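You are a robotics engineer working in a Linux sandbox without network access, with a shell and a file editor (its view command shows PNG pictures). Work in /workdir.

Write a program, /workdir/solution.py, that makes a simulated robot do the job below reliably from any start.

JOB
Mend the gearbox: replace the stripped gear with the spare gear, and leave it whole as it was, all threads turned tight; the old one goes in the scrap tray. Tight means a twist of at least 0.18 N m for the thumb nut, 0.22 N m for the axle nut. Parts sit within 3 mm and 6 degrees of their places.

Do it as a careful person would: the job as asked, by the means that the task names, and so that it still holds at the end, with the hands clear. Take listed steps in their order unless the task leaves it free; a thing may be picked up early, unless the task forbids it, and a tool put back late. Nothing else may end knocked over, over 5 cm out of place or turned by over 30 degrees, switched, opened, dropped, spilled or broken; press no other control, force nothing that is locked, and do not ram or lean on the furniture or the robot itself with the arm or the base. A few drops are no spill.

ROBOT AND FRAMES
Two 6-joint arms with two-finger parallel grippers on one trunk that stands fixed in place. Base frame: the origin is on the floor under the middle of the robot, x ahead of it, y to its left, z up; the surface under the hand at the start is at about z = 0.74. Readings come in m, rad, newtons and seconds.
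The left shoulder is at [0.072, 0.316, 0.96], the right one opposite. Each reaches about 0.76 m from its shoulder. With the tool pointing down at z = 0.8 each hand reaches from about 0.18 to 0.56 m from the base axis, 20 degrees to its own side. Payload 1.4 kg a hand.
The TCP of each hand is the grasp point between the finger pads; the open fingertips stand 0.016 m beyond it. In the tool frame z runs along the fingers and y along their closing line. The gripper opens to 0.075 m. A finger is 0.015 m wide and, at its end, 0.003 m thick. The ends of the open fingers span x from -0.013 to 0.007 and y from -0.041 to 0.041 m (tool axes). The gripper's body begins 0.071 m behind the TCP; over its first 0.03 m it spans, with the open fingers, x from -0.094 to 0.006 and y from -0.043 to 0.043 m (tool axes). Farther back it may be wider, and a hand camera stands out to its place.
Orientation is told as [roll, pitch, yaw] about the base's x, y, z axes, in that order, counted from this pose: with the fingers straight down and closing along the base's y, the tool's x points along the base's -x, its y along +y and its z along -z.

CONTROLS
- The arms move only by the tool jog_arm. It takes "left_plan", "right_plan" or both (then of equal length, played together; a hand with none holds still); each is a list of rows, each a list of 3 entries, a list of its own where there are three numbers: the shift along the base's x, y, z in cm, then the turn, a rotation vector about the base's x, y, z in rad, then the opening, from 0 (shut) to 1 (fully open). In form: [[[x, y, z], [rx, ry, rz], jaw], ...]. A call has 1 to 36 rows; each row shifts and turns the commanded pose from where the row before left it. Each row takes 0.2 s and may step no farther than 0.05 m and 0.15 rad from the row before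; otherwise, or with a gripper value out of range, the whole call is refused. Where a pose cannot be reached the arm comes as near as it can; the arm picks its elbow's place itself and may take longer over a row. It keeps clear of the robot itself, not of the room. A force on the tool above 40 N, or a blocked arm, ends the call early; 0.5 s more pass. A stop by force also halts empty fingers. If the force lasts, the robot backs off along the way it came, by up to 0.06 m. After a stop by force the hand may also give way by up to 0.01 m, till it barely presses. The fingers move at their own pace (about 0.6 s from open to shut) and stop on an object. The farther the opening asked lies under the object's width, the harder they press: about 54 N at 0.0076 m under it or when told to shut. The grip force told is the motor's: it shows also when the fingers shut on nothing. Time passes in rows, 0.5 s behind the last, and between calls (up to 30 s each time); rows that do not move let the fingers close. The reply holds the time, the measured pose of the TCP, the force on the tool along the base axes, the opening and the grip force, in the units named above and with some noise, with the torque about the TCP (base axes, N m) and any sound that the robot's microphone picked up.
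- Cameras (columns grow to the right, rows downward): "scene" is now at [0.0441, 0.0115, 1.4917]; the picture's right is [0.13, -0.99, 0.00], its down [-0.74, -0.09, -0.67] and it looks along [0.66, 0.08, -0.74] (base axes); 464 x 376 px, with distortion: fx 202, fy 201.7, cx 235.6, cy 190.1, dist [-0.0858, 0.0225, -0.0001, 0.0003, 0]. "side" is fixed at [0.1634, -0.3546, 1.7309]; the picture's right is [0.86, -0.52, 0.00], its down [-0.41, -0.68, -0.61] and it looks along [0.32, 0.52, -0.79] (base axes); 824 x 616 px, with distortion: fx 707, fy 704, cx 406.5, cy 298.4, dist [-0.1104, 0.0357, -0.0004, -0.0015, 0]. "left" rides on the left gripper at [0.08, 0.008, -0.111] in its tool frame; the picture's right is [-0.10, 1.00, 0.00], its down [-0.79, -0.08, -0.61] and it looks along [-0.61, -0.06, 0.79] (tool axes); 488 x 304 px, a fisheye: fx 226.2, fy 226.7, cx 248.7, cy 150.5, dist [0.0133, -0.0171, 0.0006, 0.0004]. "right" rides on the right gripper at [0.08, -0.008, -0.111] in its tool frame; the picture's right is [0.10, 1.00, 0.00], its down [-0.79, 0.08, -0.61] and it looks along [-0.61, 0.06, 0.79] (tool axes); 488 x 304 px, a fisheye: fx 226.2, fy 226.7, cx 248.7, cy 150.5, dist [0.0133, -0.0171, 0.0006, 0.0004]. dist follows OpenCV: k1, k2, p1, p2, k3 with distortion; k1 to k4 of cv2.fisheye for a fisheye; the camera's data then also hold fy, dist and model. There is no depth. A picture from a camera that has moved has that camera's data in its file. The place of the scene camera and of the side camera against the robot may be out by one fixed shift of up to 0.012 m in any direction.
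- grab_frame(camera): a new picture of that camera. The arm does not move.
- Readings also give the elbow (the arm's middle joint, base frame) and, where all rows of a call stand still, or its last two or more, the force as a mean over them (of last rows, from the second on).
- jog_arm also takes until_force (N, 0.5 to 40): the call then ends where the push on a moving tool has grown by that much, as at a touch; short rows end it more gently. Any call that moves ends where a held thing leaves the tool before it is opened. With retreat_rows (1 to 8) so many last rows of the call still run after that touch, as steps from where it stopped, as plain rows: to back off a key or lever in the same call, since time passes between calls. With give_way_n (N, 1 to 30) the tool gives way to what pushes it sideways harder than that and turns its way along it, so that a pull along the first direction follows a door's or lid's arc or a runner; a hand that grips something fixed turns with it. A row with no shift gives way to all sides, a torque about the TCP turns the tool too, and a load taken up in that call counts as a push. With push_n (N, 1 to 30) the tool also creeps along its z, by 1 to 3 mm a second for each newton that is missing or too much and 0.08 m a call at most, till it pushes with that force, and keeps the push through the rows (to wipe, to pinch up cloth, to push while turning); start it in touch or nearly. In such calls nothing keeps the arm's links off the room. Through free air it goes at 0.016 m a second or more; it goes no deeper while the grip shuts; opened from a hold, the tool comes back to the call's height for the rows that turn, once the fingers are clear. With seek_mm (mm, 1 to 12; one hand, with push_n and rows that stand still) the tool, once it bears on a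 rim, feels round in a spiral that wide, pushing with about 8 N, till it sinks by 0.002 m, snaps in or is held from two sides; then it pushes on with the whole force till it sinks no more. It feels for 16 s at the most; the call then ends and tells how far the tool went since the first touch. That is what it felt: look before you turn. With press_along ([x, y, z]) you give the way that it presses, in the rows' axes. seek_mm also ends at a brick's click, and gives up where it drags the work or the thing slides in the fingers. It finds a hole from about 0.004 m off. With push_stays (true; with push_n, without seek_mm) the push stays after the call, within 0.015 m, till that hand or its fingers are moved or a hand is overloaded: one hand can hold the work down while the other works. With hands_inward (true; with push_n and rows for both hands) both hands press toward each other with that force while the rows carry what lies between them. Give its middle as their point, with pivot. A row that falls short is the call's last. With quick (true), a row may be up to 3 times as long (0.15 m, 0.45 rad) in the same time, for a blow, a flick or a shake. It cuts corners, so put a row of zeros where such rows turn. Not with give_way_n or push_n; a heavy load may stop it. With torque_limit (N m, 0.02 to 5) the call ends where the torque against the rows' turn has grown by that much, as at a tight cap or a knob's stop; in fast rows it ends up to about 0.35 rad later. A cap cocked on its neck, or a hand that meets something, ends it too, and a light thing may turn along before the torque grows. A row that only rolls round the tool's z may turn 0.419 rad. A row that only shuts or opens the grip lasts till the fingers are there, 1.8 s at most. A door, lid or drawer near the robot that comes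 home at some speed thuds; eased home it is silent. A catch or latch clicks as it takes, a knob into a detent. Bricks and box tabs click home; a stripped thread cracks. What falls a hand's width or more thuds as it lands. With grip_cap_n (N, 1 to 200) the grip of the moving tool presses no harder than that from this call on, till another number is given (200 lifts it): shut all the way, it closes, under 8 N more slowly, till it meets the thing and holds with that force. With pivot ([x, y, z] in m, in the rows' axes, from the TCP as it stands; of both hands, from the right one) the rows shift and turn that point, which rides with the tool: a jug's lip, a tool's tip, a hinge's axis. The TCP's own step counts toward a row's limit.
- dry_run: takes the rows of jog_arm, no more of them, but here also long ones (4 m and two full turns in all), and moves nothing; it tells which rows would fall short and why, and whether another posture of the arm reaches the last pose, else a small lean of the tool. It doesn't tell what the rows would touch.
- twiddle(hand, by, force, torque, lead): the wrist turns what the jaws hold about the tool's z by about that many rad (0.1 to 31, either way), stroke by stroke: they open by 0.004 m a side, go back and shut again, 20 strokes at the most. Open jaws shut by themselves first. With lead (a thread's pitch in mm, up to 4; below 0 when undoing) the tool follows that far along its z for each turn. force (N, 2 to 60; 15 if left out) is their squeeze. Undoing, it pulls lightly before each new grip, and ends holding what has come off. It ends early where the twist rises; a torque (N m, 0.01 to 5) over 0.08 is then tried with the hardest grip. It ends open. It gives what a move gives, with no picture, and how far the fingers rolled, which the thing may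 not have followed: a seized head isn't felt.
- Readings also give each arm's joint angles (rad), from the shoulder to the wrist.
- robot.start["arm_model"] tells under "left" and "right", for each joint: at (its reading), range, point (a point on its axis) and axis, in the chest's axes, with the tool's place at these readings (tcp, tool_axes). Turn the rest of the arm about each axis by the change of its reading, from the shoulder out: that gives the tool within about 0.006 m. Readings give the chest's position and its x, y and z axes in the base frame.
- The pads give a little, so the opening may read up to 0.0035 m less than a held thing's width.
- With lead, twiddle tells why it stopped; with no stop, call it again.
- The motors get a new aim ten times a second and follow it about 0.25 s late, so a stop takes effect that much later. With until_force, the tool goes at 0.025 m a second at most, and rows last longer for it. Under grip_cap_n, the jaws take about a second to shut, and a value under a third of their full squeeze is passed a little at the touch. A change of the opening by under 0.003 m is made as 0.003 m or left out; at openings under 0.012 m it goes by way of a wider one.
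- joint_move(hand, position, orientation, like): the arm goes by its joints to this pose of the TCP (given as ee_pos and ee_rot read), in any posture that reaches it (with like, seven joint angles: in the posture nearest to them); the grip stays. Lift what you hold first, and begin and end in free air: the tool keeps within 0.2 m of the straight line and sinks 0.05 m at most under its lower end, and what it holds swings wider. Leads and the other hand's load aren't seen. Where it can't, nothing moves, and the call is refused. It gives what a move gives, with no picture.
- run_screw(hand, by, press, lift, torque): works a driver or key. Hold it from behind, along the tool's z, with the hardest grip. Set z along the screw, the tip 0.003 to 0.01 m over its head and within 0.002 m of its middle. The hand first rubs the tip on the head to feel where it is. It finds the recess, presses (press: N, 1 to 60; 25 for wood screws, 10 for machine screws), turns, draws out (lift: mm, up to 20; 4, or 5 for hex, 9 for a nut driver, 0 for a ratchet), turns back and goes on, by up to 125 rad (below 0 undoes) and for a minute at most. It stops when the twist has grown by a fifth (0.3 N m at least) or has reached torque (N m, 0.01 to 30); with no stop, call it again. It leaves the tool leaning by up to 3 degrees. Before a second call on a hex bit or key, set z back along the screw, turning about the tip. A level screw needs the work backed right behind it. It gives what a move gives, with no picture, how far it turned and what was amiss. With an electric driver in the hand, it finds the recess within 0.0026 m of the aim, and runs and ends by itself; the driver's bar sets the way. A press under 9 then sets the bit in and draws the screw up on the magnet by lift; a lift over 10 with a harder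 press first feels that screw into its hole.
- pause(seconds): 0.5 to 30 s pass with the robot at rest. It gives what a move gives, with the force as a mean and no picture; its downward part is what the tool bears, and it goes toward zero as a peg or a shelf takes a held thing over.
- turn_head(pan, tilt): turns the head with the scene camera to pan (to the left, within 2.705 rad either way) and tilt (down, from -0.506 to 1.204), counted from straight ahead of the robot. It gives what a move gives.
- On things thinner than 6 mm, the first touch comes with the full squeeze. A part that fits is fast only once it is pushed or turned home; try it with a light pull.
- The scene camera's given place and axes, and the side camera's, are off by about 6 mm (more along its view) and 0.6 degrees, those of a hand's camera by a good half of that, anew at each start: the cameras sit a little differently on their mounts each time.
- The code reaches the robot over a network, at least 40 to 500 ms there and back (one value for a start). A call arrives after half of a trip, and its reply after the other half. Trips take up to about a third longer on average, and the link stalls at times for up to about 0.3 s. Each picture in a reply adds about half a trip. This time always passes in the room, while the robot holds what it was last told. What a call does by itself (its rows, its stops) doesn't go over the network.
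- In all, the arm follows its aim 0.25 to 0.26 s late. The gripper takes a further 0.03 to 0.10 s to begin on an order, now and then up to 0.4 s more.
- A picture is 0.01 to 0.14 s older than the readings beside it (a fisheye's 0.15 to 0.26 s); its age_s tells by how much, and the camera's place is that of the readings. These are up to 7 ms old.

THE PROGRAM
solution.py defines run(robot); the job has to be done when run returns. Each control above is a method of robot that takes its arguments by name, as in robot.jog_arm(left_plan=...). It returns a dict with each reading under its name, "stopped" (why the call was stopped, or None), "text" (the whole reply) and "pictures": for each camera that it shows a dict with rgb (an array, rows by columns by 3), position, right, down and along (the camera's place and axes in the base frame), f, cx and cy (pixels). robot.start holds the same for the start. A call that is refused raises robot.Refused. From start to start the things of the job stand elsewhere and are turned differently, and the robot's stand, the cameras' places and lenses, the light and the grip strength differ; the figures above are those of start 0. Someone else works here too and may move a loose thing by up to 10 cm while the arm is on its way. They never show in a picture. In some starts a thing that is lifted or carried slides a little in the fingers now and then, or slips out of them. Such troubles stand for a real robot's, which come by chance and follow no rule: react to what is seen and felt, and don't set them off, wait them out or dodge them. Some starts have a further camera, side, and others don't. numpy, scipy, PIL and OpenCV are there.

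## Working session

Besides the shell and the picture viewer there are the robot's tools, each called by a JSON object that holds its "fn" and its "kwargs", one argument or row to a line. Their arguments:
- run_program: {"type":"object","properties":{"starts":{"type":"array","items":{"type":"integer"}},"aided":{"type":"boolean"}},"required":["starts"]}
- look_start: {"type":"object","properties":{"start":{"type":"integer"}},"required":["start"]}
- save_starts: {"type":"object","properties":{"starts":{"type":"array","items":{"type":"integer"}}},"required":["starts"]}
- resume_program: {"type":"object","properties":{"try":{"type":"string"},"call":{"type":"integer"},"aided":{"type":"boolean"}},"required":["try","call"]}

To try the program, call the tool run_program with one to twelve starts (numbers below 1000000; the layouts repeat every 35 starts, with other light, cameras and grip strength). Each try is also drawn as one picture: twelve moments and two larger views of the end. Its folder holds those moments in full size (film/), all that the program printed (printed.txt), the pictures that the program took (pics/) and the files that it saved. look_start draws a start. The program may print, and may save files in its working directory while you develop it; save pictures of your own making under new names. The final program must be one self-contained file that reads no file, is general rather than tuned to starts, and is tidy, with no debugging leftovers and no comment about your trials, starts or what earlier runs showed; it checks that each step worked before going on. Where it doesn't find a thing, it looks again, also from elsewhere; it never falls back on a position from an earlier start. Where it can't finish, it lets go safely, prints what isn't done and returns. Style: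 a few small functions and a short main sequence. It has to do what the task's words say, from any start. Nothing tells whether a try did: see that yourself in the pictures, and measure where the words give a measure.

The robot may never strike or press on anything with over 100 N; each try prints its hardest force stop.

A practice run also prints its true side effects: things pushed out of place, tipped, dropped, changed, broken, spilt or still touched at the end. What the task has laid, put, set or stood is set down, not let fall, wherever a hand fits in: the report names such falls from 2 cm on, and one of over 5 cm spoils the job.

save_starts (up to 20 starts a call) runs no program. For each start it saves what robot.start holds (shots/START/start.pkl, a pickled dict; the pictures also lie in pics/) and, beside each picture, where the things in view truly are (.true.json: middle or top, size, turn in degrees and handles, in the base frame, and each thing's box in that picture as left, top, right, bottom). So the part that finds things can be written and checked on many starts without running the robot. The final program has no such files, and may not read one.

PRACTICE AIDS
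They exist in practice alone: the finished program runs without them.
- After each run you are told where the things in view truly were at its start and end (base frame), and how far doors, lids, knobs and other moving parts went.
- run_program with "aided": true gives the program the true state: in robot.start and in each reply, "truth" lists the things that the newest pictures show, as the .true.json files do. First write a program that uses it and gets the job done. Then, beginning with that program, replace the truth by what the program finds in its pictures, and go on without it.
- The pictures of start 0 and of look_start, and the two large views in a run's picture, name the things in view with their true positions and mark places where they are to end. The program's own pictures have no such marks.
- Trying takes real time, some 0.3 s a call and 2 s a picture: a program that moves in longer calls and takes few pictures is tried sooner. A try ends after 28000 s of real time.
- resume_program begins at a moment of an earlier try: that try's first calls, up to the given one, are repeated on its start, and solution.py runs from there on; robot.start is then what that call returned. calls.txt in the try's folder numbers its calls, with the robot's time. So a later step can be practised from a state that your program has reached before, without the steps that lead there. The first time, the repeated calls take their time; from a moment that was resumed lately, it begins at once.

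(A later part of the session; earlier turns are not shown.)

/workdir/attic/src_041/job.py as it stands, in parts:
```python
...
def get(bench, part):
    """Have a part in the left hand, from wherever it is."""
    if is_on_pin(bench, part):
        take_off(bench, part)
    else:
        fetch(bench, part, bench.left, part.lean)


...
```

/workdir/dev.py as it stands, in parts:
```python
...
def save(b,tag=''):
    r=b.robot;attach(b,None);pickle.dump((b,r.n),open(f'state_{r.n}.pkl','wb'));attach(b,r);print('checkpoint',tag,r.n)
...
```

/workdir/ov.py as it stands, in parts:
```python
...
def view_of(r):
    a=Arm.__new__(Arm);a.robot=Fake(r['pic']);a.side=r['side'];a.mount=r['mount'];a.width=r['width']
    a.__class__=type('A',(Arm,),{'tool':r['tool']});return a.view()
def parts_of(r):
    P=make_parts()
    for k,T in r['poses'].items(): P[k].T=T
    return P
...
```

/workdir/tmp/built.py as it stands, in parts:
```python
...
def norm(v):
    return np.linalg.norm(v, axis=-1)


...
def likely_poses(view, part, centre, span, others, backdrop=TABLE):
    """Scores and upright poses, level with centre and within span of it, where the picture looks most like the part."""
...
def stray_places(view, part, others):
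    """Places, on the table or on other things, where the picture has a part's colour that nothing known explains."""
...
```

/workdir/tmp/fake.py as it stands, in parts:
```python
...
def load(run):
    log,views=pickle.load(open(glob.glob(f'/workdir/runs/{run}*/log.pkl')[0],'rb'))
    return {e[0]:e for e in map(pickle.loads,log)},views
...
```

View /workdir/tmp/a.png

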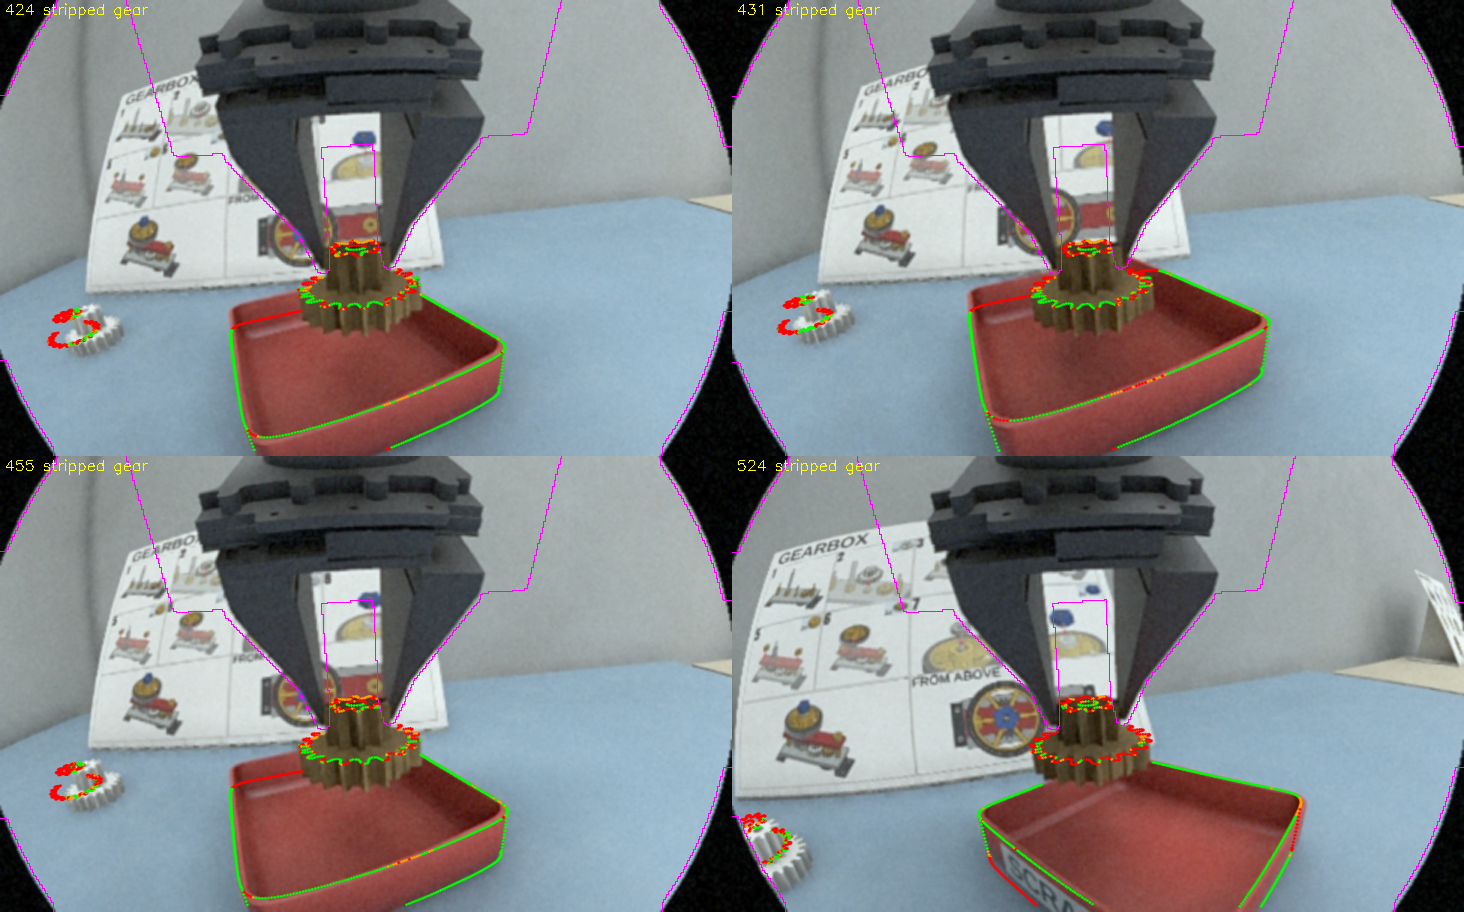

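```bash
cd /workdir; cat src/parts.py | sed -n 1,100p; grep -n -B3 -A1 "is_in_tray" runs/041_start167/trace.txt | cut -c1-150; ls runs/041_start167/pics | grep scene | head -40 | tr '\n' ' '
```

```text
from vis import *


# ---------------------------------------------------------------- the things of the job (sizes in mm)

class Part:
    """A rigid thing. T is its pose, slack how far that may be out, period the turn after which it looks the same.

    seat is its place in the gearbox (y, z, yaw in degrees); grip is how it is held there: the height of the TCP
    over its foot, its width between the fingers, the opening to come with and the hand's yaw in degrees.
    clear is the height of the pin it goes over; mesh names the part that sets its turn, with the ratio;
    key is the height over its seat at which its turn begins to matter, and the span of turns, in degrees, to try;
    thread is a nut's pitch, its length of thread and the span of yaws, in degrees, that leave the hand room.
    waists are where else it can be held: height, width, and the angle of the closing line to its faces."""

    def __init__(self, name, solids, period=0, seat=(0, 0, 0), grip=(0, 0, 0, 0), clear=0, mesh=None,
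                 key=(0, 0), thread=(0, 0, 0, 0), weight=0.4, reversible=False, waists=()):
        self.name, self.solids, self.period, self.weight = name, solids, np.radians(period), weight
        self.seat = upright([0, seat[0] / 1e3, seat[1] / 1e3], np.radians(seat[2]))
        self.grip_z, self.width, self.opening = np.array(grip[:3]) / 1e3
        self.hand_yaw, self.clear = np.radians(grip[3]), clear / 1e3
        self.key_height, self.key_span = key[0] / 1e3, np.radians(key[1])
        self.mesh, self.pitch, self.run, self.sweep = mesh, thread[0] / 1e3, thread[1] / 1e3, thread[2:]
        self.radius = max(solid.radius + norm(solid.T[:3, 3]) for solid in solids)
        self.height, self.is_long = max(solid.z[1] for solid in solids), period >= 180
        self.points = np.vstack([solid.points for solid in solids])
        self.middle, self.reversible = self.points.mean(0), reversible
        self.hull = self.points[::len(self.points) // 500 + 1]
        self.waists = [(min(self.grip_z - 0.008, self.height - 0.005), self.width, 0), *waists,
                       (self.height / 2, self.height, np.pi / 2)]
        self.T, self.slack, self.shown, self.found, self.upset = None, np.zeros(6), 0.0, 0.0, False
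        self.lean, self.span = 0.0, None

    def stand_in(self, T):
        """A copy of the part, at another pose."""
        twin = copy(self)
        twin.T = T
        return twin


PIN_Y, PINION_Y, STUDS_Y, BRIDGE_Y = -42.9, -83.2, (47.7, -113.0), -32.6


def frame_solids():
    """What never comes off, with the origin on the table under the axle."""
    solids = [Solid(METAL, (36.9, 93.9), 22, 28.9, 't', y=-32.5),
              Solid(BRASS, 10.8, 28.9, 48), Solid(METAL, 5.85, 48, 132.7), Solid(METAL, 3.75, 132.7, 152.4, 'ts'),
              Solid(BRASS, 9, 28.9, 31, 'tb', y=PIN_Y), Solid(METAL, 3.65, 31, 71.1, y=PIN_Y)]
    for foot, leg, screw in ((-131.8, -121, -136.7), (66.3, 56, 71.4)):
        solids += [Solid(BLACK, (34.7, 15), 0, 1.6, 't', y=foot), Solid(BLACK, (34.7, 5), 0, 22, '', y=leg)]
        solids += [Solid(METAL, 3.7, 2, 3, 't', x, screw) for x in (-21.8, 21.8)]
    for y in STUDS_Y:
        solids += [Solid(BRASS, hexagon(6.26), 28.9, 64, y=y, yaw=0.54), Solid(METAL, 2.9, 64, 84, 'ts', y=y)]
    return solids


def gear(name, material):
    return Part(name, [Solid(material, toothed(20, 22.3, 27.3), 0, 11.5, 'tu', bore=4.2),
                       Solid(material, toothed(10, 9.55, 14.6), 11.5, 28.7, 'th', bore=4.2)],
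                36, (PIN_Y, 32, -90), (32, 27, 48, -54), 71, ('pinion', -12 / 20), (12, 18),
                waists=[(0.007, 0.053, 0)])


def thumb_nut(name, y, sweep):
    return Part(name, [Solid(BRASS, 13.2, 4.7, 15, 'tbsh', bore=3.1), Solid(BRASS, 7, 0, 4.7, 'bu', bore=3.1),
                       Solid(ANY, 3.1, 0.3, 14.7, '')],
                0, (y, 74, 0), (20, 25, 41, 0), 84, thread=(1, 6.2, *sweep))


def make_parts():
    holes = [Solid(ANY, r, 10, 10.05, 't', y=y - BRIDGE_Y)
             for r, y in ((13.7, 0), (4.9, PIN_Y), (3.3, STUDS_Y[0]), (3.3, STUDS_Y[1]))]
    spokes = [Solid(YELLOW, (2.8, 44.8), 4, 20.4, 't', yaw=k * np.pi / 3) for k in range(3)]
    rounded = (np.abs(polar(1) / [65, 55]) ** 11).sum(1) ** (-1 / 11)
    parts = [
        Part('frame', frame_solids()),
        Part('pinion', [Solid(BRASS, toothed(12, 12, 16.7), 0, 11.9, 't'), Solid(METAL, 3.6, 11.9, 12.4, 't')],
             30, (PINION_Y, 32, 15)),
        gear('stripped gear', BROWN),
        gear('spare gear', WHITE),
        Part('output gear', [Solid(METAL, toothed(24, 27, 31.8), 0, 10.6, 'tbs', yaw=np.pi / 24),
                             Solid(BLACK, 12.74, 10.6, 48),
                             Solid(BLACK, hexagon(9.36), 48, 77.1, 'tsh', yaw=np.pi / 2, bore=6.5)],
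             60, (0, 48, 0), (44, 24.5, 45, 90), 152.4, ('spare gear', -10 / 24), (13, 15), weight=1.3),
        Part('bridge', [Solid(RED, (20.9, 94.2), 0.7, 10)] + holes,
             360, (BRIDGE_Y, 64, 0), (17, 41, 62, -90), 152.4, key=(20, 3), weight=1.6, reversible=True),
        thumb_nut('near thumb nut', STUDS_Y[1], (-100, 100)),
        thumb_nut('far thumb nut', STUDS_Y[0], (40, 115)),
        Part('wheel', [Solid(YELLOW, 48.9, 0, 24.4, 'th', bore=44.8), Solid(BLACK, 59.85, 6, 20.5, bore=48.9),
                       Solid(YELLOW, 18.8, 0, 36.5, 'ts'), Solid(ANY, hexagon(9.92), 36.5, 36.55, 't', yaw=np.pi / 2)]
             + spokes, 60, (0, 96, 0), (41, 37, 56, -90), 152.4, ('output gear', 1), (29, 60), weight=2.0),
        Part('spacer', [Solid(METAL, 14.95, 0, 9, 'tbshu', bore=4.76)],
             0, (0, 133.3, 0), (18, 29, 50, 90), 152.4, reversible=True),
        Part('axle nut', [Solid(BLUE, 18 + 1.7 * np.cos(5 * ANGLES), 5.7, 18.7, 'tb'), Solid(BLUE, 14, 0, 5.7, 'b'),
                          Solid(ANY, 5.8, -0.05, 18.75, 'tb')],
             72, (0, 142, -18), (19, 36, 58, 0), 152.4, thread=(1.25, 7.7, -115, 115)),
        Part('tray', [Solid(RED, rounded, 0, 28)], 180)]
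    return {part.name: part for part in parts}
460->> free_hands
461-476 t1224  move r  tcp [  57.6 -548.6  101.2] yaw -10 miss [ 0.6  1.2 -1. ] F [-0.7 -0.5 -1.9] w 45.1 
462-477 t1230  move r  tcp [-205.6 -570.   213.3] yaw 0 miss [ 1.8 -0.9  3.3] F [ 1.6 -1.   0. ] w 45.1 
463:<< is_in_tray False  [ 570.3 -297.   740. ] up [  0.   0. 100.] yaw -47 [(array([ 564., -273.,  758.]), -120.0, 0)]
464-Trouble: the stripped gear is not in the tray.
--
466->> scrap stripped gear
467->> withdraw
468->> free_hands
469:<< is_in_tray False  [ 570.3 -297.   740. ] up [  0.   0. 100.] yaw -47 [(array([ 564., -273.,  758.]), -120.0, 0)]
470->> upright_poses tray
--
576->> withdraw
577->> free_hands
578-626 t1474  move l  tcp [-207.9   64.4  212.6] yaw -0 miss [-0.5  1.5  2.6] F [ 2.7 -0.4  0.4] w 75.0 
579:<< is_in_tray True  None [(array([ 564., -273.,  758.]), -120.0, 0)]
580-checkpoint scrap stripped gear 628
000_scene.json 000_scene.png 036_scene.json 036_scene.png 037_scene.json 037_scene.png 479_scene.json 479_scene.png 486_scene.json 486_scene.png 499_scene.json 499_scene.png 534_scene.json 534_scene.png 539_scene.json 539_scene.png 540_scene.json 540_scene.png 544_scene.json 544_scene.png 548_scene.json 548_scene.png 552_scene.json 552_scene.png 556_scene.json 556_scene.png 560_scene.json 560_scene.png 564_scene.json 564_scene.png 568_scene.json 568_scene.png 570_scene.json 570_scene.png 572_scene.json 572_scene.png 574_scene.json 574_scene.png 575_scene.json 575_scene.png 
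```

```bash
cd /workdir; cat dev.py | sed -n 1,140p; cat tmp/fake.py; cat tmp/tsights.py
```

```text
"""development helpers: logging, checkpoints"""
import sys,pickle,os,time
sys.path.insert(0,'/workdir/src')
import numpy as np
np.set_printoptions(precision=1,suppress=True,linewidth=220)
TRUE={'wheel':'drive wheel','near thumb nut':'thumb nut','far thumb nut':'thumb nut','bridge':'bearing bridge','tray':'scrap tray'}
class Logged:
    def __init__(s,robot,n=0): s.r=robot;s.start=robot.start;s.Refused=robot.Refused;s.log=[];s.n=n;s.views=[];s.truth=None;s.last=None
    def __getattr__(s,name):
        if name.startswith('__'): raise AttributeError(name)
        def f(**k):
            r=getattr(s.r,name)(**k);s.n+=1;s.log.append(pickle.dumps((s.n,name,k,{a:b for a,b in r.items() if a!='pictures'})))
            if r.get('pictures'): s.pic=list(r['pictures'].values())[0]
            if 'time_s' in r and 'left_ee_pos' in r: s.last=r
            if r.get('truth'): s.truth=r['truth']
            return r
        return f
def extra(r):
    return ' | '.join(l for l in r['text'].split('\n') if not l.startswith(('left_','right_','chest','head','time_s','left joints allow','right joints allow')))
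def attach(b,robot): b.robot=b.left.robot=b.right.robot=robot
def save(b,tag=''):
    r=b.robot;attach(b,None);pickle.dump((b,r.n),open(f'state_{r.n}.pkl','wb'));attach(b,r);print('checkpoint',tag,r.n)
def load(robot,path):
    b,n=pickle.load(open('/workdir/runs/'+path,'rb'));attach(b,Logged(robot,n))
    import parts
    for k,p in parts.make_parts().items():
        o=b.parts[k].__dict__
        o.update({a:v for a,v in p.__dict__.items() if a not in('T','slack','shown','found','lean','span','upset')})
    if 'left_ee_pos' in robot.start: b.left.read(robot.start);b.right.read(robot.start)
    return b
def packed(pic):
    import cv2
    return dict(pic,rgb=cv2.imencode('.jpg',pic['rgb'][...,::-1],[cv2.IMWRITE_JPEG_QUALITY,95,cv2.IMWRITE_JPEG_SAMPLING_FACTOR,cv2.IMWRITE_JPEG_SAMPLING_FACTOR_444])[1])
def record(b,arm,view,tag=''):
    b.robot.views.append(dict(n=b.robot.n,tag=tag,pic=packed(b.robot.pic),T=view.T,tool=arm.tool,side=arm.side,mount=arm.mount,width=arm.width,poses={k:p.T for k,p in b.parts.items()},
        mounted=[p.name for p in b.mounted],held=b.held and b.held.name,found={k:(p.shown,p.found) for k,p in b.parts.items()},truth=b.robot.truth))
def truth(b,name):
    return [(np.array(t.get('centre',t.get('top')))*1e3,t.get('yaw'),t.get('tilt')) for t in (b.robot.truth or []) if t['name']==TRUE.get(name,name)]
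def dump(b): pickle.dump((b.robot.log,b.robot.views),open('log.pkl','wb'))
def trace(b):
    """print and record every fit and every move"""
    import bench,arm as A
    def short(b,arm):
        s=''
        if b.held:
            T=arm.tool@b.in_hand;d=A.difference(T,b.seat(b.held))*1e3
            s=' off %s'%d if A.norm(d[:2])<15 else ' at %s'%(T[:3,3]*1e3)
        else: s=' tcp %s yaw %.0f'%((arm.tool[:3,3]-(b.frame.T[:3,3] if b.frame.T is not None else 0))*1e3,np.degrees(A.yaw_of(arm.tool)))
        return s
    if getattr(bench.Bench,'traced',0): return
    bench.Bench.traced=1
    fit0,move0,nudge0,grip0=bench.Bench.fit,bench.Bench.move,A.Arm.nudge,A.Arm.grip
    head=lambda:'%d t%.0f'%(b.robot.n,b.robot.last['time_s'] if b.robot.last else 0)
    def fit(s,view,arm,part=None,*a,**k):
        fit0(s,view,arm,part,*a,**k)
        if s.robot.views and s.robot.views[-1]['n']==s.robot.n: s.robot.views.pop()
        record(s,arm,view,s.held.name if s.held else part.name if part else '')
        g=s.gearbox_found() if arm is s.left else None
        print(head(),' fit',arm.side[0],'err',arm.error*1e3,'box %s'%(g and round(g,2)),*['%s %d/%.2f'%(p.name,p.shown,p.found) for p in(part,s.held) if p],
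              ('hand %s %s'%(s.in_hand[:3,3]*1e3,s.in_hand[:2,2]*1e3)+short(s,arm) if s.held else ''),(part.T[:2,3]*1e3,round(np.degrees(A.yaw_of(part.T)))) if part else '',truth(s,(part or s.held).name) if part or s.held else '')
    def move(s,arm,*p,**k):
        try: move0(s,arm,*p,**k)
        finally: print(head(),' move',arm.side[0],short(s,arm),'miss',(arm.tool[:3,3]-p[-1][:3,3])*1e3,'F',arm.force,'w %.1f'%(arm.width*1e3),extra(s.robot.last)[:150])
    def nudge(arm,sh): nudge0(arm,sh);print(head(),' nudge',sh[:2]*1e3,short(b,arm))
    def grip(arm,o,**k): grip0(arm,o,**k);print(head(),' grip %.0f w %.1f'%(o*1e3,arm.width*1e3),short(b,arm),extra(b.robot.last)[:150])
    bench.Bench.fit,bench.Bench.move,A.Arm.nudge,A.Arm.grip=fit,move,nudge,grip
def steps(b,job):
    """print and checkpoint around the job's steps"""
    import arm as A,bench as B
    if getattr(job,'wrapped_steps',0): return
    job.wrapped_steps=1
    def show(r):
        if isinstance(r,job.Grasp): return '%s %s yaw %.0f lean %.0f w %.0f %s'%(r.arm.side,r.tool[:3,3]*1e3,np.degrees(A.yaw_of(r.tool)),np.degrees(A.lean_of(r.tool)),r.width*1e3,r.as_wished)
        if isinstance(r,np.ndarray) and r.shape==(4,4): return '%s up %s yaw %.0f'%(r[:3,3]*1e3,r[:3,2].round(2)*100,np.degrees(A.yaw_of(r)))
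        return r
    def wrap(name,keep=False,result=False):
        f=getattr(job,name)
        def g(*a,**k):
            ps=[x for x in a if hasattr(x,'name')]
            if not result or name in('inspect',): print('>>',name,*[x.name for x in ps],flush=True)
            c=time.process_time();r=f(*a,**k);c=time.process_time()-c
            if keep:
                save(b,name+' '+' '.join(x.name for x in ps));print('   real time',time.strftime('%H:%M:%S'),*[(x.name,x.T is not None and x.T[:3,3]*1e3,truth(b,x.name)) for x in ps])
            elif result: print('<<',name,show(r),'cpu %.1f'%c if c>1 else '',*([show(ps[0].T),truth(b,ps[0].name)] if name in('inspect','is_in_tray') else []),flush=True)
            if name in('is_bare','is_in_tray','inspect'): b.robot.views[-1]['tag']+=' %s %s'%(name,r)
            return r
        setattr(job,name,g)
    for n in('survey','put_aside','scrap','put_on'): wrap(n,True)
    for n in('find_gearbox','square_up','fetch','park','pecks','free_hands','lift_off','note_turn','withdraw','stray_poses','upright_poses'): wrap(n)
    for n in('sight','height_on_pin','tighten','inspect','makeshift','is_bare','is_in_tray','set_down','free_spot','hover_over'): wrap(n,result=True)
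    s0,c0,h0,o0=job.stroke,A.Arm.calibrate,B.Bench.check_hold,B.Bench.overview
    def stroke(bench,part,*a,**k):
        arm=bench.left;z=arm.tool[2,3];r=s0(bench,part,*a,**k)
        print(b.robot.n,' stroke yaw %.0f rise %.1f h %.1f'%(np.degrees(A.yaw_of(arm.tool)),(arm.tool[2,3]-z)*1e3,(part.T-b.seat(part))[2,3]*1e3),'nut',(A.inv(arm.tool)@part.T)[:3,3]*1e3,'F',arm.force,'Mz %.2f w %.1f'%(arm.torque[2],arm.width*1e3),extra(b.robot.last)[:70],[(float(t[0][2]),t[1]) for t in truth(b,part.name) if A.norm(t[0][:2]/1e3-part.T[:2,3])<.02]);return r
    def calibrate(arm):
        r=c0(arm);print(b.robot.n,' calibrate',arm.side,round(r,2),A.difference(arm.mount,A.MOUNTS[arm.side])*1e3);return r
    def check_hold(bench,arm,*a):
        v=h0(bench,arm,*a);p=b.held;T=arm.tool@b.in_hand
        b.robot.views.pop();record(b,arm,v,p.name)
        d=A.difference(T,b.seat(p))*1e3
        print('   hold',p.name,'%d/%.2f'%(p.shown,p.found),b.in_hand[:3,3]*1e3,b.in_hand[:2,2]*1e3,*(('off',d) if A.norm(d[:2])<15 else ('at',T[:3,3]*1e3)),round(np.degrees(A.yaw_of(T))),truth(b,p.name));return v
    def overview(bench):
        v=o0(bench);record(b,b.left,v,'scene');b.robot.views[-1]['side']='scene';return v
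    w0=job.comes_away
    def comes_away(arm):
        z=arm.tool[2,3];r=w0(arm);print(b.robot.n,' pull',r,'rise %.1f'%((arm.tool[2,3]-z)*1e3),arm.force);return r
    job.comes_away,job.stroke,A.Arm.calibrate,B.Bench.check_hold,B.Bench.overview=comes_away,stroke,calibrate,check_hold,overview
def harness(b,job,main):
    out,sys.stdout=sys.stdout,open('trace.txt','w',buffering=1)
    trace(b);steps(b,job)
    try: main()
    finally:
        dump(b);sys.stdout=out
        for l in open('trace.txt'):
            if l.startswith(('Trouble','Not done','For now')): print(l[:110].strip())
"""a bench rebuilt from a recorded view"""
import sys,pickle,glob;sys.path.insert(0,'/workdir/src');sys.path.insert(0,'/workdir')
from job import *
np.set_printoptions(precision=1,suppress=True,linewidth=220)
START=pickle.load(open('/workdir/shots/0/start.pkl','rb'))
class Fake:
    start=START
    def grab_frame(s,camera): return {'pictures':{camera:s.pic}}
def load(run):
    log,views=pickle.load(open(glob.glob(f'/workdir/runs/{run}*/log.pkl')[0],'rb'))
    return {e[0]:e for e in map(pickle.loads,log)},views
def bench_at(log,r,parked=True):
    rob=Fake();rob.pic=dict(r['pic'],rgb=cv2.imdecode(r['pic']['rgb'],1)[...,::-1]);b=Bench(rob)
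    last=[log[k][3] for k in sorted(log) if k<r['n'] and 'left_ee_pos' in log[k][3]][-1]
    for a in(b.left,b.right): a.read(last)
    arm=getattr(b,r['side']);arm.mount=r['mount'];arm.correct(r['tool'])
    for k,T in r['poses'].items(): b.parts[k].T=T
    b.mounted=[b.parts[k] for k in r['mounted']]
    if r['held']:
        b.held,b.holder=b.parts[r['held']],arm;b.in_hand=inv(arm.tool)@b.held.T
    if parked: b.parked=[p for p in b.standing() if p not in b.mounted and p.name not in('tray','spare gear','stripped gear') and abs(p.T[2,3]-.74)<.001]
    return b,arm
from fake import *
import ov,dev,re,collections
D=collections.defaultdict(list)
for d in sorted(g for r in sys.argv[1:] for g in glob.glob(f'/workdir/runs/{r}_start*')):
    run=d.split('/')[-1];log,views=load(run);L=open(d+'/trace.txt').read().split('\n')
    for i,l in enumerate(L):
        if l.startswith('<< sight'):
            m=re.search(r'^(\d+) t\d+  fit (\w) err .*? box \S+ ([a-z ]+) (\d+)/([\d.]+)',L[i-1])
            if not m: continue
            r=[v for v in views if v['n']==int(m[1])]
            if not r: continue
            r=r[-1];P=ov.parts_of(r);part=P[m[3]];V=ov.view_of(r)
            g=colour_gain(V,part,[p for p in P.values() if p.T is not None and p is not part])
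            ts=[t for t in r['truth'] or [] if t['name']==dev.TRUE.get(part.name,part.name)]
            c=apply(part.T,np.array([0,0,part.height/2]));e=min([norm(np.array(t.get('centre',t.get('top')))[:2]-c[:2]) for t in ts],default=1)
            D[part.name,'there' if e<(.02 if part.name=='tray' else .009) else 'not'].append((float(m[5]),g))
for k,v in sorted(D.items()):
    v=sorted(v,reverse=k[1]=='not');print(k,len(v),' '.join('%d/%d'%(100*a,100*b) for a,b in v[:14]),' colour range %.2f..%.2f'%(min(b for a,b in v),max(b for a,b in v)))
```

```bash
cd /workdir; python3 - <<'E'
from PIL import Image
ims=[Image.open(f'runs/041_start167/pics/{n}_scene.png').convert('RGB') for n in ('479','575')]
W=Image.new('RGB',(ims[0].width*4,ims[0].height*2))
for i,im in enumerate(ims): W.paste(im.resize((im.width*2,im.height*2),Image.LANCZOS),(i*im.width*2,0))
W.save('tmp/a.png')
E
ls runs/041_start167/pics | grep scene.png | tail -5
```

```text
603_scene.png
605_scene.png
607_scene.png
609_scene.png
684_scene.png
```

View /workdir/tmp/a.png

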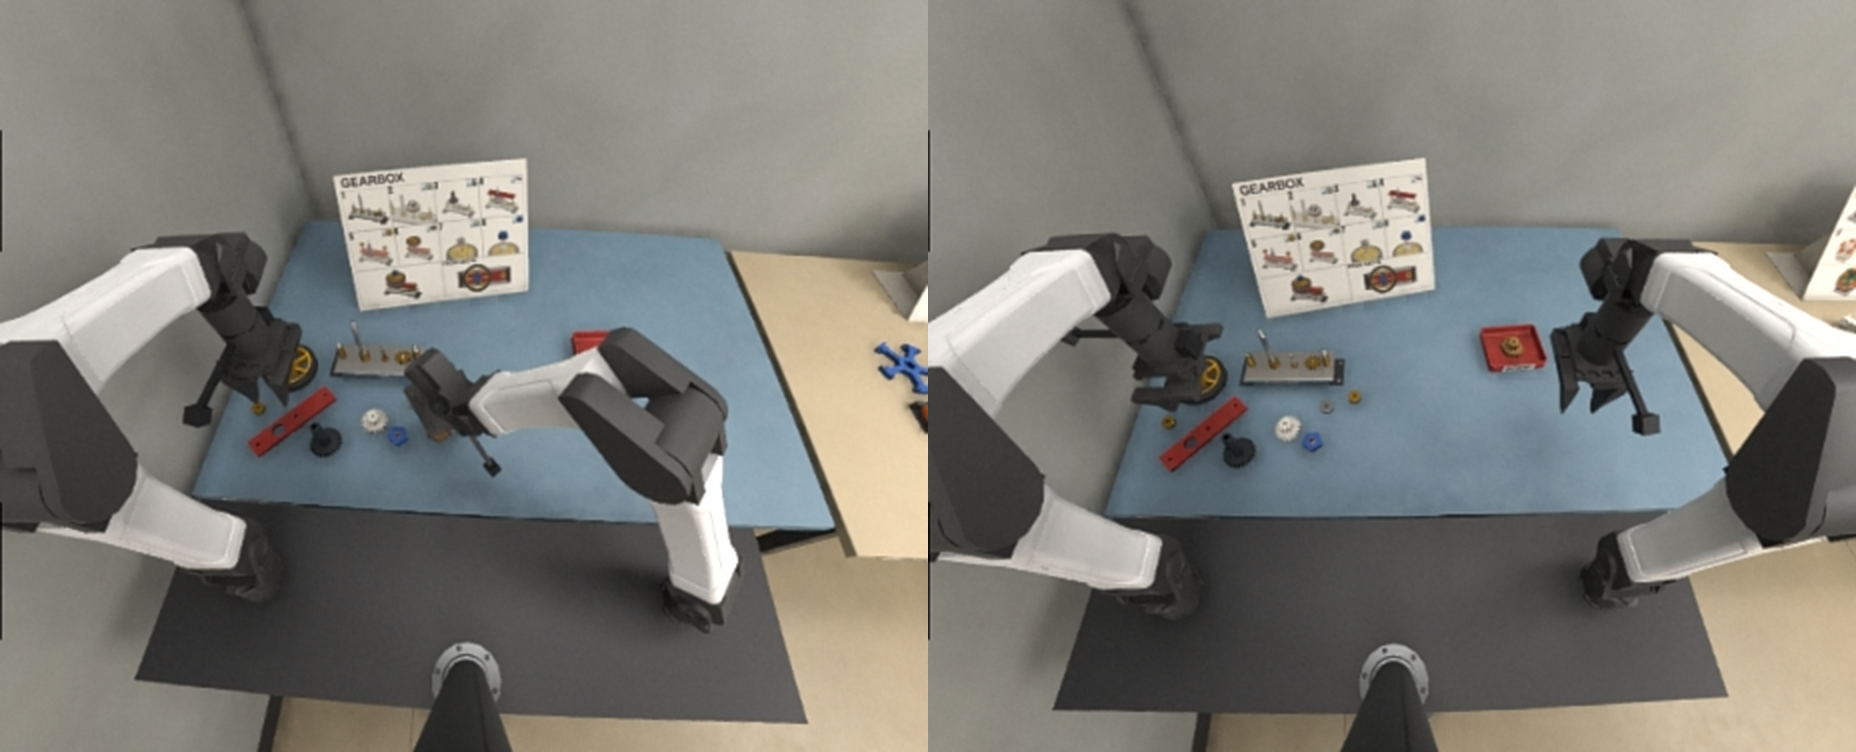

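```bash
cd /workdir/tmp; cat > tintray.py <<'E'
from fake import *
import ov,dev
for d in sorted(g for r in sys.argv[1:] for g in glob.glob(f'/workdir/runs/{r}_start*')):
    run=d.split('/')[-1];log,views=load(run)
    for r in views:
        if 'is_in_tray' not in r['tag']: continue
        P=ov.parts_of(r);part=P['stripped gear'];tray=P['tray'];V=ov.view_of(r)
        others=[p for p in P.values() if p.T is not None and p is not part]
        pl=list(stray_places(V,part,others))
        tt=[t for t in r['truth'] if t['name']=='scrap tray'];tg=[t for t in r['truth'] if t['name']=='stripped gear']
        c=lambda t:np.array(t.get('centre',t.get('top')))[:2]*1e3
        lp=likely_poses(V,tray,tray.T[:3,3],0.12,[p for p in others if p is not tray])
        print(run,r['n'],r['tag'][-5:],'tray est',tray.T[:2,3]*1e3,'scene',[(round(float(s),2),T[:2,3]*1e3) for s,T in lp[:1]],'true',[c(t) for t in tt[:1]],'gear',[c(t) for t in tg],'places',[(p[:2]*1e3,round(norm(p[:2]-tray.T[:2,3])*1e3)) for p in pl if norm(p[:2]-tray.T[:2,3])<.12])
E
python3 tintray.py 040 041 2>&1 | sed -e 's/array(//g; s/  */ /g' | cut -c1-220
```

```text
040_start144 452 True tray est [ 627.5 -181.2] scene [] true [[ 625., -177.])] gear [[ 626., -179.])] places []
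040_start145 428 True tray est [597.7 -56.4] scene [] true [[598., -53.])] gear [[597., -54.])] places []
040_start146 451 True tray est [473.2 -43.5] scene [] true [[474., -41.])] gear [[477., -42.])] places []
040_start147 427 True tray est [661.3 101.2] scene [(0.14, [631.3, 14.2]))] true [[662., 99.])] gear [[661., 98.])] places []
040_start148 445 True tray est [ 634.2 -141.6] scene [] true [[ 628., -150.])] gear [[ 631., -147.])] places []
040_start149 521 True tray est [ 492.3 -160.6] scene [] true [[ 491., -151.])] gear [[ 492., -154.])] places []
040_start150 437 True tray est [552.4 -85.2] scene [] true [[550., -90.])] gear [[548., -92.])] places []
040_start151 654 False tray est [620. -63.] scene [] true [[603., -67.])] gear [[338., 46.])] places []
040_start151 789 False tray est [620. -63.] scene [] true [[603., -67.])] gear [[338., 46.])] places []
040_start151 914 False tray est [620. -63.] scene [] true [[603., -67.])] gear [[338., 46.])] places []
040_start151 1047 False tray est [620. -63.] scene [] true [[603., -67.])] gear [[338., 46.])] places []
040_start151 1179 False tray est [620. -63.] scene [] true [[603., -67.])] gear [[338., 46.])] places []
040_start151 1834 False tray est [620. -63.] scene [] true [[603., -67.])] gear [[339., 45.])] places []
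040_start151 1869 True tray est [615.7 -67.2] scene [] true [[603., -67.])] gear [[606., -63.])] places []
040_start152 439 True tray est [ 512.5 -198.1] scene [] true [[ 513., -202.])] gear [[ 517., -202.])] places []
040_start153 461 True tray est [ 508.5 -187.2] scene [] true [[ 505., -188.])] gear [[ 507., -190.])] places []
040_start154 423 True tray est [ 572.5 -203. ] scene [] true [[ 567., -194.])] gear [[ 572., -195.])] places []
040_start155 451 True tray est [ 483.2 -241.2] scene [] true [[ 480., -238.])] gear [[ 477., -240.])] places []
041_start156 504 True tray est [ 537.5 -172.1] scene [] true [[ 539., -163.])] gear [[ 529., -158.])] places []
041_start157 464 True tray est [ 556.2 -214.5] scene [] true [[ 557., -217.])] gear [[ 554., -211.])] places []
041_start158 641 True tray est [ 689.9 -151. ] scene [] true [[ 689., -165.])] gear [[ 690., -162.])] places []
041_start159 442 True tray est [ 493.4 -194.7] scene [] true [[ 491., -196.])] gear [[ 495., -198.])] places []
041_start160 487 True tray est [ 656.2 -157.4] scene [] true [[ 652., -146.])] gear [[ 654., -149.])] places []
Traceback (most recent call last):
 File "/workdir/tmp/tintray.py", line 12, in <module>
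 lp=likely_poses(V,tray,tray.T[:3,3],0.12,[p for p in others if p is not tray])
 ~~~~~~^^^^^^
TypeError: 'NoneType' object is not subscriptable
```

```bash
cd /workdir; sed -n 1,40p ov.py; sed -n 1,270p src/arm.py
```

```text
"""python3 ov.py run scale cols tags|numbers [crop] -> tmp/a.png pictures with the model's edges"""
import sys,pickle;sys.path.insert(0,'/workdir/src')
from bench import *
import glob,importlib.util
spec=importlib.util.spec_from_file_location('mont','/workdir/mont.py');M=importlib.util.module_from_spec(spec);spec.loader.exec_module(M)
class Fake:
    def __init__(s,pic): s.pic=dict(pic,rgb=cv2.imdecode(pic['rgb'],1)[...,::-1]) if pic['rgb'].ndim<3 else pic
    def grab_frame(s,camera): return {'pictures':{camera:s.pic}}
def view_of(r):
    a=Arm.__new__(Arm);a.robot=Fake(r['pic']);a.side=r['side'];a.mount=r['mount'];a.width=r['width']
    a.__class__=type('A',(Arm,),{'tool':r['tool']});return a.view()
def parts_of(r):
    P=make_parts()
    for k,T in r['poses'].items(): P[k].T=T
    return P
def overlay(view,parts,scale=2,crop=None,dots=True):
    im=(255*np.clip(view.rgb[...,::-1]/235,0,1)**.7).astype(np.uint8);im=cv2.resize(im,None,fx=scale,fy=scale,interpolation=cv2.INTER_CUBIC)
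    if dots:
        fr=cv2.resize(view.free,None,fx=scale,fy=scale,interpolation=cv2.INTER_NEAREST);im[cv2.morphologyEx(fr,cv2.MORPH_GRADIENT,np.ones((2,2)))>0]=(255,0,255)
        X,n,sides,weight,_=visible_edges(view,parts,[])
        if len(X):
            w,t=match(*find_edges(view,X,n,sides,2),np.zeros(len(X)),.6)
            for p,ww in zip(view.project(X),w): cv2.circle(im,tuple(np.round(((p+.5)*scale-.5)*16).astype(int)),12,(0,255,0) if ww>.5 else (0,0,255) if ww<.2 else (0,160,255),-1,cv2.LINE_AA,4)
    if crop: im=im[int(crop[1]*scale):int(crop[3]*scale),int(crop[0]*scale):int(crop[2]*scale)]
    return im
if __name__=='__main__':
    log,views=pickle.load(open(glob.glob(f'runs/{sys.argv[1]}*/log.pkl')[0],'rb'))
    sel=sys.argv[4].split(',');views=[r for r in views if r['tag'] in sel or str(r['n']) in sel or sel==['all'] or any('-' in s and s[0].isdigit() and int(s.split('-')[0])<=r['n']<=int(s.split('-')[1]) for s in sel)]
    crop=(134,30,364,240) if 'crop' in sys.argv else None
    M.mont([overlay(view_of(r),[p for p in parts_of(r).values() if p.T is not None],float(sys.argv[2]),crop,'plain' not in sys.argv) for r in views],'tmp/a.png',int(sys.argv[3]),1,labels=[f"{r['n']} {r['tag']}" for r in views])
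from parts import *


# ---------------------------------------------------------------- the arms

DOWN = np.diag([-1., 1., -1.])
JOINTS = [0, 1, 3, 4, 5, 6]
LAG = np.array([[8, 26, 13, 19, 16, 15], [8, 33, 19, 20, 16.5, 15]]) / 1e3  # by friction, going up and down
STIFFNESS = np.array([80, 80, 80, 10, 10, 10])  # N m for each rad
MOUNTS = {'left': pose([.0805, .0078, -.1105], rotation([-.4966, -.5473, 1.6017])),
          'right': pose([.0806, -.0080, -.1115], rotation([-.5335, -.4835, 1.4155]))}
FINGER = np.array([[7.5, 2.26, 13.3], [7.5, 6.93, -13.2], [7.5, 23.1, -52.2],  # the front face's outer edge
                   [-45.6, 0, -45], [-7.25, 0, 16], [7.5, 0, 13.3]]) / 1e3
WRIST = pose([-0.044, 0, -0.185])  # in the tool's frame
OPEN = 0.075

# what a pose has to leave: to each joint's limit and to a straight elbow (rad), and to other things (m)
Margins = namedtuple('Margins', 'joint elbow gap')
ROOMY, EASY, BARELY = Margins(0.15, 0.9, 0.012), Margins(0.1, 0.75, 0.006), Margins(0.05, 0.65, 0.004)


class Failed(Exception):
    """A step that could not be done."""


def hand_pose(p, yaw, lean=0.0):
    """The tool at p, turned by yaw, its fingers leaning away from the camera by lean."""
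    return pose(p, rotation([0, 0, yaw]) @ rotation([0, -lean, 0]) @ DOWN)


def lean_of(T):
    return np.arctan2(-T[2, 0], -T[2, 2])


def on_finger(points, sign, opening):
    return (points + [0, opening / 2, 0]) * [1, sign, 1]


@lru_cache(16)
def hand_points(opening):
    """Points on the fingers, the gripper's body and its camera, in the tool's frame."""
    levels = np.array([[-9, 3, 16], [-26, 7, -13], [-55, 18, -40], [-94, 25, -56]]) / 1e3
    levels = np.vstack([np.linspace(a, b, 5) for a, b in zip(levels, levels[1:])])
    finger = np.array([[x, y, z] for back, outer, z in levels for x in np.linspace(back, .0075, 9) for y in (0, outer)])
    grid = lambda x, y, z: np.stack(np.meshgrid(x, y, z), -1).reshape(-1, 3) / 1e3
    return np.vstack([on_finger(finger, 1, opening), on_finger(finger, -1, opening),
                      grid(np.linspace(-94, 7, 11), np.linspace(-46, 46, 10), [-71]),
                      grid([-94, 7], [-46, 0, 46], np.linspace(-220, -100, 5)),
                      grid(np.linspace(15, 98, 9), [-22, -11, 0, 11, 22], [-100])])


class Chain:
    """Kinematics of one arm."""

    def __init__(self, start, side):
        m, chest = start['arm_model'][side], np.array(start['chest position'])
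        self.zero, self.limits = np.array(m['at'])[JOINTS], np.array(m['range'])[JOINTS]
        self.points, self.axes = np.array(m['point'])[JOINTS] + chest, unit(np.array(m['axis'])[JOINTS])
        self.tool = pose(m['tcp'] + chest, Rot.from_matrix(np.array(m['tool_axes']).T).as_matrix())

    def forward(self, q, point=np.zeros(3)):
        """The tool's pose, and the Jacobian of a point in the tool."""
        T, points, axes = np.eye(4), [], []
        for on_axis, axis, angle in zip(self.points, self.axes, q - self.zero):
            points.append(apply(T, on_axis))
            axes.append(T[:3, :3] @ axis)
            R = rotation(axis * angle)
            T = T @ pose(on_axis - R @ on_axis, R)
        T, axes = T @ self.tool, np.array(axes)
        return T, np.vstack([np.cross(axes, apply(T, point) - points).T, axes.T])

    def inverse(self, T, q, point=np.zeros(3), margins=Margins(0.03, 0.6, 0)):
        """Joint angles near q that put a point in the tool where T has it, the tool turned as nearly so as can be."""
        weight = np.array([1, 1, 1, .03, .03, .03])
        low, high = self.limits[:, 0] + margins.joint, self.limits[:, 1] - margins.joint
        low[2] = margins.elbow  # a straight elbow spoils the aim and the force readings
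        q = np.clip(q, low, high)
        for _ in range(40):
            here, J = self.forward(q, point)
            error, J = difference(T @ pose(point), here @ pose(point)) * weight, J * weight[:, None]
            step = np.linalg.solve(J.T @ J + 1e-6 * np.eye(6), J.T @ error)
            J[:, ((q <= low) & (step < 0)) | ((q >= high) & (step > 0))] = 0
            step = np.linalg.solve(J.T @ J + 1e-6 * np.eye(6), J.T @ error)
            if np.abs(step).max() < 1e-5:
                break
            q = np.clip(q + step * min(1, 0.3 / np.abs(step).max()), low, high)
        return q

    def bearing(self, p):
        x, y = p[:2] - self.points[0, :2]
        return np.arctan2(y, x)


class Arm:
    """One arm. Its poses are true ones: the readings, corrected by the wrist's error as its camera last showed it."""

    def __init__(self, robot, side):
        self.robot, self.side, self.chain = robot, side, Chain(robot.start, side)
        self.mount, self.error, self.sign = MOUNTS[side], np.zeros(6), 1 if side == 'left' else -1
        self.opening, self.rows, self.point, self.load = OPEN, [], np.zeros(3), 0.0
        self.read(robot.start)
        self.aim = self.reading

    def read(self, reply):
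        get = lambda name: np.array(reply[f'{self.side}_{name}'])
        self.stopped = reply['stopped'] or ('out of reach' if 'out of reach' in reply['text'] else None)
        self.width, self.force, self.torque = float(get('width')), get('wrist_force'), get('torque')
        read = pose(get('ee_pos'), Rot.from_euler('xyz', get('ee_rot')).as_matrix() @ DOWN)
        q = get('joint angles')[JOINTS]
        T, J = self.chain.forward(q)
        JW = J.T * [100, 100, 100, 1, 1, 1]
        self.q = q + np.linalg.solve(JW @ J + np.eye(6), JW @ difference(read, T))
        self.reading = pose(read[:3, 3], self.chain.forward(self.q)[0][:3, :3])

    def heading(self, T):
        return np.kron(np.eye(2), rotation([0, 0, self.chain.bearing((T @ WRIST)[:3, 3])]))

    def offset(self, T, error):
        return moved(T @ WRIST, self.heading(T) @ error) @ inv(WRIST)

    @property
    def tool(self):
        return self.offset(self.reading, self.error)

    def correct(self, tool):
        self.error = self.heading(self.reading).T @ difference(tool @ WRIST, self.reading @ WRIST)

    def as_read(self, T):
        return self.offset(T, -self.error)

    def shortfall(self, T, margins):
        """By how much the tool would miss T, with these margins kept."""
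        T, bearing = self.as_read(T), self.chain.bearing(T[:3, 3])
        guess = np.array([-bearing, 0.7, 1.4, 1.0, 1.57, wrapped(yaw_of(T) - bearing)])
        q = self.chain.inverse(T, guess, np.zeros(3), margins)
        return norm(difference(T, self.chain.forward(q)[0]))

    def way(self, goal):
        """Place, yaw and lean of the tool at close steps on a straight way to goal, the hand turning by its front."""
        a, b = (np.r_[T[:3, 3], yaw_of(T), lean_of(T)] for T in (self.tool, goal))
        for end in (a, b):
            end[3] = self.chain.bearing(end) + wrapped(end[3] - self.chain.bearing(end))
        return np.linspace(a, b, 2 + int(max(norm(b[:2] - a[:2]) / 0.01, norm(b[3:] - a[3:]) / 0.08)))

    def meets_robot(self, goal):
        """Whether the robot's body would keep the tool from coming down to goal."""
        way = self.way(raised(goal, 0.065))
        poses = [hand_pose(w[:3], *w[3:]) for w in way[[len(way) // 2, -1]]] + [goal]
        aims = [self.aim] + [self.as_read(T) for T in poses]
        rows = [self.row(difference(b, a)) for a, b in zip(aims, aims[1:])]
        answer = self.robot.dry_run(**{self.side + '_plan': rows})['text']
        return f' {len(rows)} (' in answer and 'other arm' not in answer

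    def picture(self):
        return View(self.robot.grab_frame(camera=self.side)['pictures'][self.side])

    def view(self):
        """A picture from the hand, with the gripper itself marked as not free."""
        view, tool = self.picture(), self.tool
        view.T = tool @ self.mount
        root = np.array([[7.5, 24, -52], [7.5, 25, -66], [-70, 24, -70], [-70, 0, -70], [7.5, 0, -66]]) / 1e3
        tip = FINGER[[0, 1, 4, 5]] + [0, 0, 0.001]
        patches = [on_finger(patch, sign, self.width) for sign in (-1, 1)
                   for patch in (np.vstack([tip, [-.026, 0, -.013]]), np.vstack([FINGER[1:5], root]))]
        patches.append(np.array([[x, y * (0.045 + 0.3 * self.width), z] for y in np.linspace(-1, 1, 7)
                                 for x, z in ((0.008, -0.058), (0.008, -0.13))]))
        for patch in patches:
            hull = cv2.convexHull(np.round(view.project(apply(tool, patch))).astype(np.int32))
            cv2.fillPoly(view.free, [hull], 0)
            cv2.polylines(view.free, [hull], True, 0, 3)
        return view

    def calibrate(self):
        """Find how the camera sits on the hand, from the outlines of the open fingers; how well they showed."""
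        view, so_far = self.picture(), np.zeros(6)
        spans = [(0, 1, .1, .9, 14), (1, 2, .1, .9, 20), (3, 4, .25, .85, 20), (5, 0, .2, .8, 4)]
        points = np.vstack([FINGER[a] + np.linspace(t0, t1, n)[:, None] * (FINGER[b] - FINGER[a])
                            for a, b, t0, t1, n in spans])
        along = np.vstack([np.tile(unit(FINGER[b] - FINGER[a]) / 500, (n, 1)) for a, b, _, _, n in spans])
        X = np.vstack([on_finger(points, sign, OPEN) for sign in (1, -1)])
        along = np.vstack([along * [sign, 1, sign] for sign in (1, -1)])
        view.T, sides = MOUNTS[self.side], np.tile([[LIGHT], [BLACK]], len(X))
        for reach in (10, 4, 2):
            normal = normals(view, X, along)[0]
            step, sure = settle(-jacobian(view, X, normal, view.T[:3, 3]), find_edges(view, X, normal, sides, reach),
                                2.0, np.repeat([0.0025, 0.005], 3), so_far, reach)
            so_far += step
            view.T = moved(view.T, step)
        self.mount = view.T
        return min(half.mean() for half in np.split(sure, 2))

    def resync(self):
        """Put the command where the arm is."""
        here = self.reading
        angles = Rot.from_matrix(here[:3, :3] @ DOWN).as_euler('xyz')
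        try:
            self.read(self.robot.joint_move(hand=self.side, position=here[:3, 3].tolist(), orientation=angles.tolist()))
            self.aim = here
        except self.robot.Refused:
            self.aim = here if self.stopped else self.aim
        if norm((self.reading - here)[:3, 3]) > 0.003:
            self.read(self.robot.pause(seconds=0.5))

    def row(self, d):
        return [np.round(d[:3] * 100, 7).tolist(), np.round(d[3:], 7).tolist(), float(self.opening / OPEN)]

    def queue(self, aims):
        """Add rows that run through these commanded poses."""
        for T in aims:
            d = difference(T, self.aim)
            n = int(max(norm(d[:3]) / 0.045, norm(d[3:]) / 0.145)) + 1
            self.rows += [self.row(d / n)] * n
            self.aim = T

    def play(self, aims=(), **options):
        """Run the queued rows, then these commanded poses; True unless the call was stopped."""
        self.queue(aims)
        rows, self.rows = self.rows, []
        for i in range(0, len(rows), 36):
            self.read(self.robot.jog_arm(**{self.side + '_plan': rows[i:i + 36]}, **options))
            if self.stopped:
                return False
        return True

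    def leading(self, path):
        """Commands for a path of joint angles, each joint led by as much as friction and load make it lag."""
        path = np.array([self.q] + list(path))
        ahead = path[np.minimum(np.arange(1, len(path)) + 1, len(path) - 1)] - path[:-1]
        way, aims = np.zeros(6), []
        for q, step in zip(path[1:], ahead):
            way = np.where(np.abs(step) > 1e-5, np.sign(step), way) * (np.ptp(path, axis=0) > 0.002)
            sag = self.load * self.chain.forward(q, self.point)[1][2] / STIFFNESS
            lead = q + way * np.where(way > 0, *LAG) + abs(way) * sag
            aims.append(self.chain.forward(np.clip(lead, *(self.chain.limits.T + [[0.003], [-0.003]])))[0])
        return aims

    def follow(self, path, rest=2, **options):
        aims = self.leading(path)
        return self.play(aims + aims[-1:] * rest, **options)

    def joints(self, poses):
        path = [self.q]
        for T in poses:
            path.append(self.chain.inverse(self.as_read(T), path[-1], self.point))
        return path[1:]

    def eased(self, poses, speed):
        """A pose for each row on the way through these, gently starting and ending."""
        poses = [self.tool] + list(poses)
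        steps = [difference(b, a) for a, b in zip(poses, poses[1:])]
        time = np.cumsum([0] + [max(norm(d[:3]) / speed, norm(d[3:]) / 0.13) + 1e-6 for d in steps])
        s = np.linspace(0, 1, int(1.5 * time[-1]) + 3)[1:]
        index = np.interp(s * s * (3 - 2 * s) * time[-1], time, range(len(time))) * (1 - 1e-9)
        return [moved(poses[int(k)], steps[int(k)] * (k % 1)) for k in index]

    def go(self, *poses, speed=0.03, **options):
        return self.follow(self.joints(self.eased(poses, speed)), **options)

    def nudge(self, shift):
        """A small level shift of the working point by the wrist alone, whose joints move finest."""
        step = np.zeros(6)
        step[3:5] = np.linalg.solve(self.chain.forward(self.q, self.point)[1][:2, 3:5], shift[:2])
        self.follow([self.q + step * s for s in (0.5, 1)])

    def grip(self, opening, **options):
        self.opening = opening
        self.play([self.aim] * 2, **options)
```

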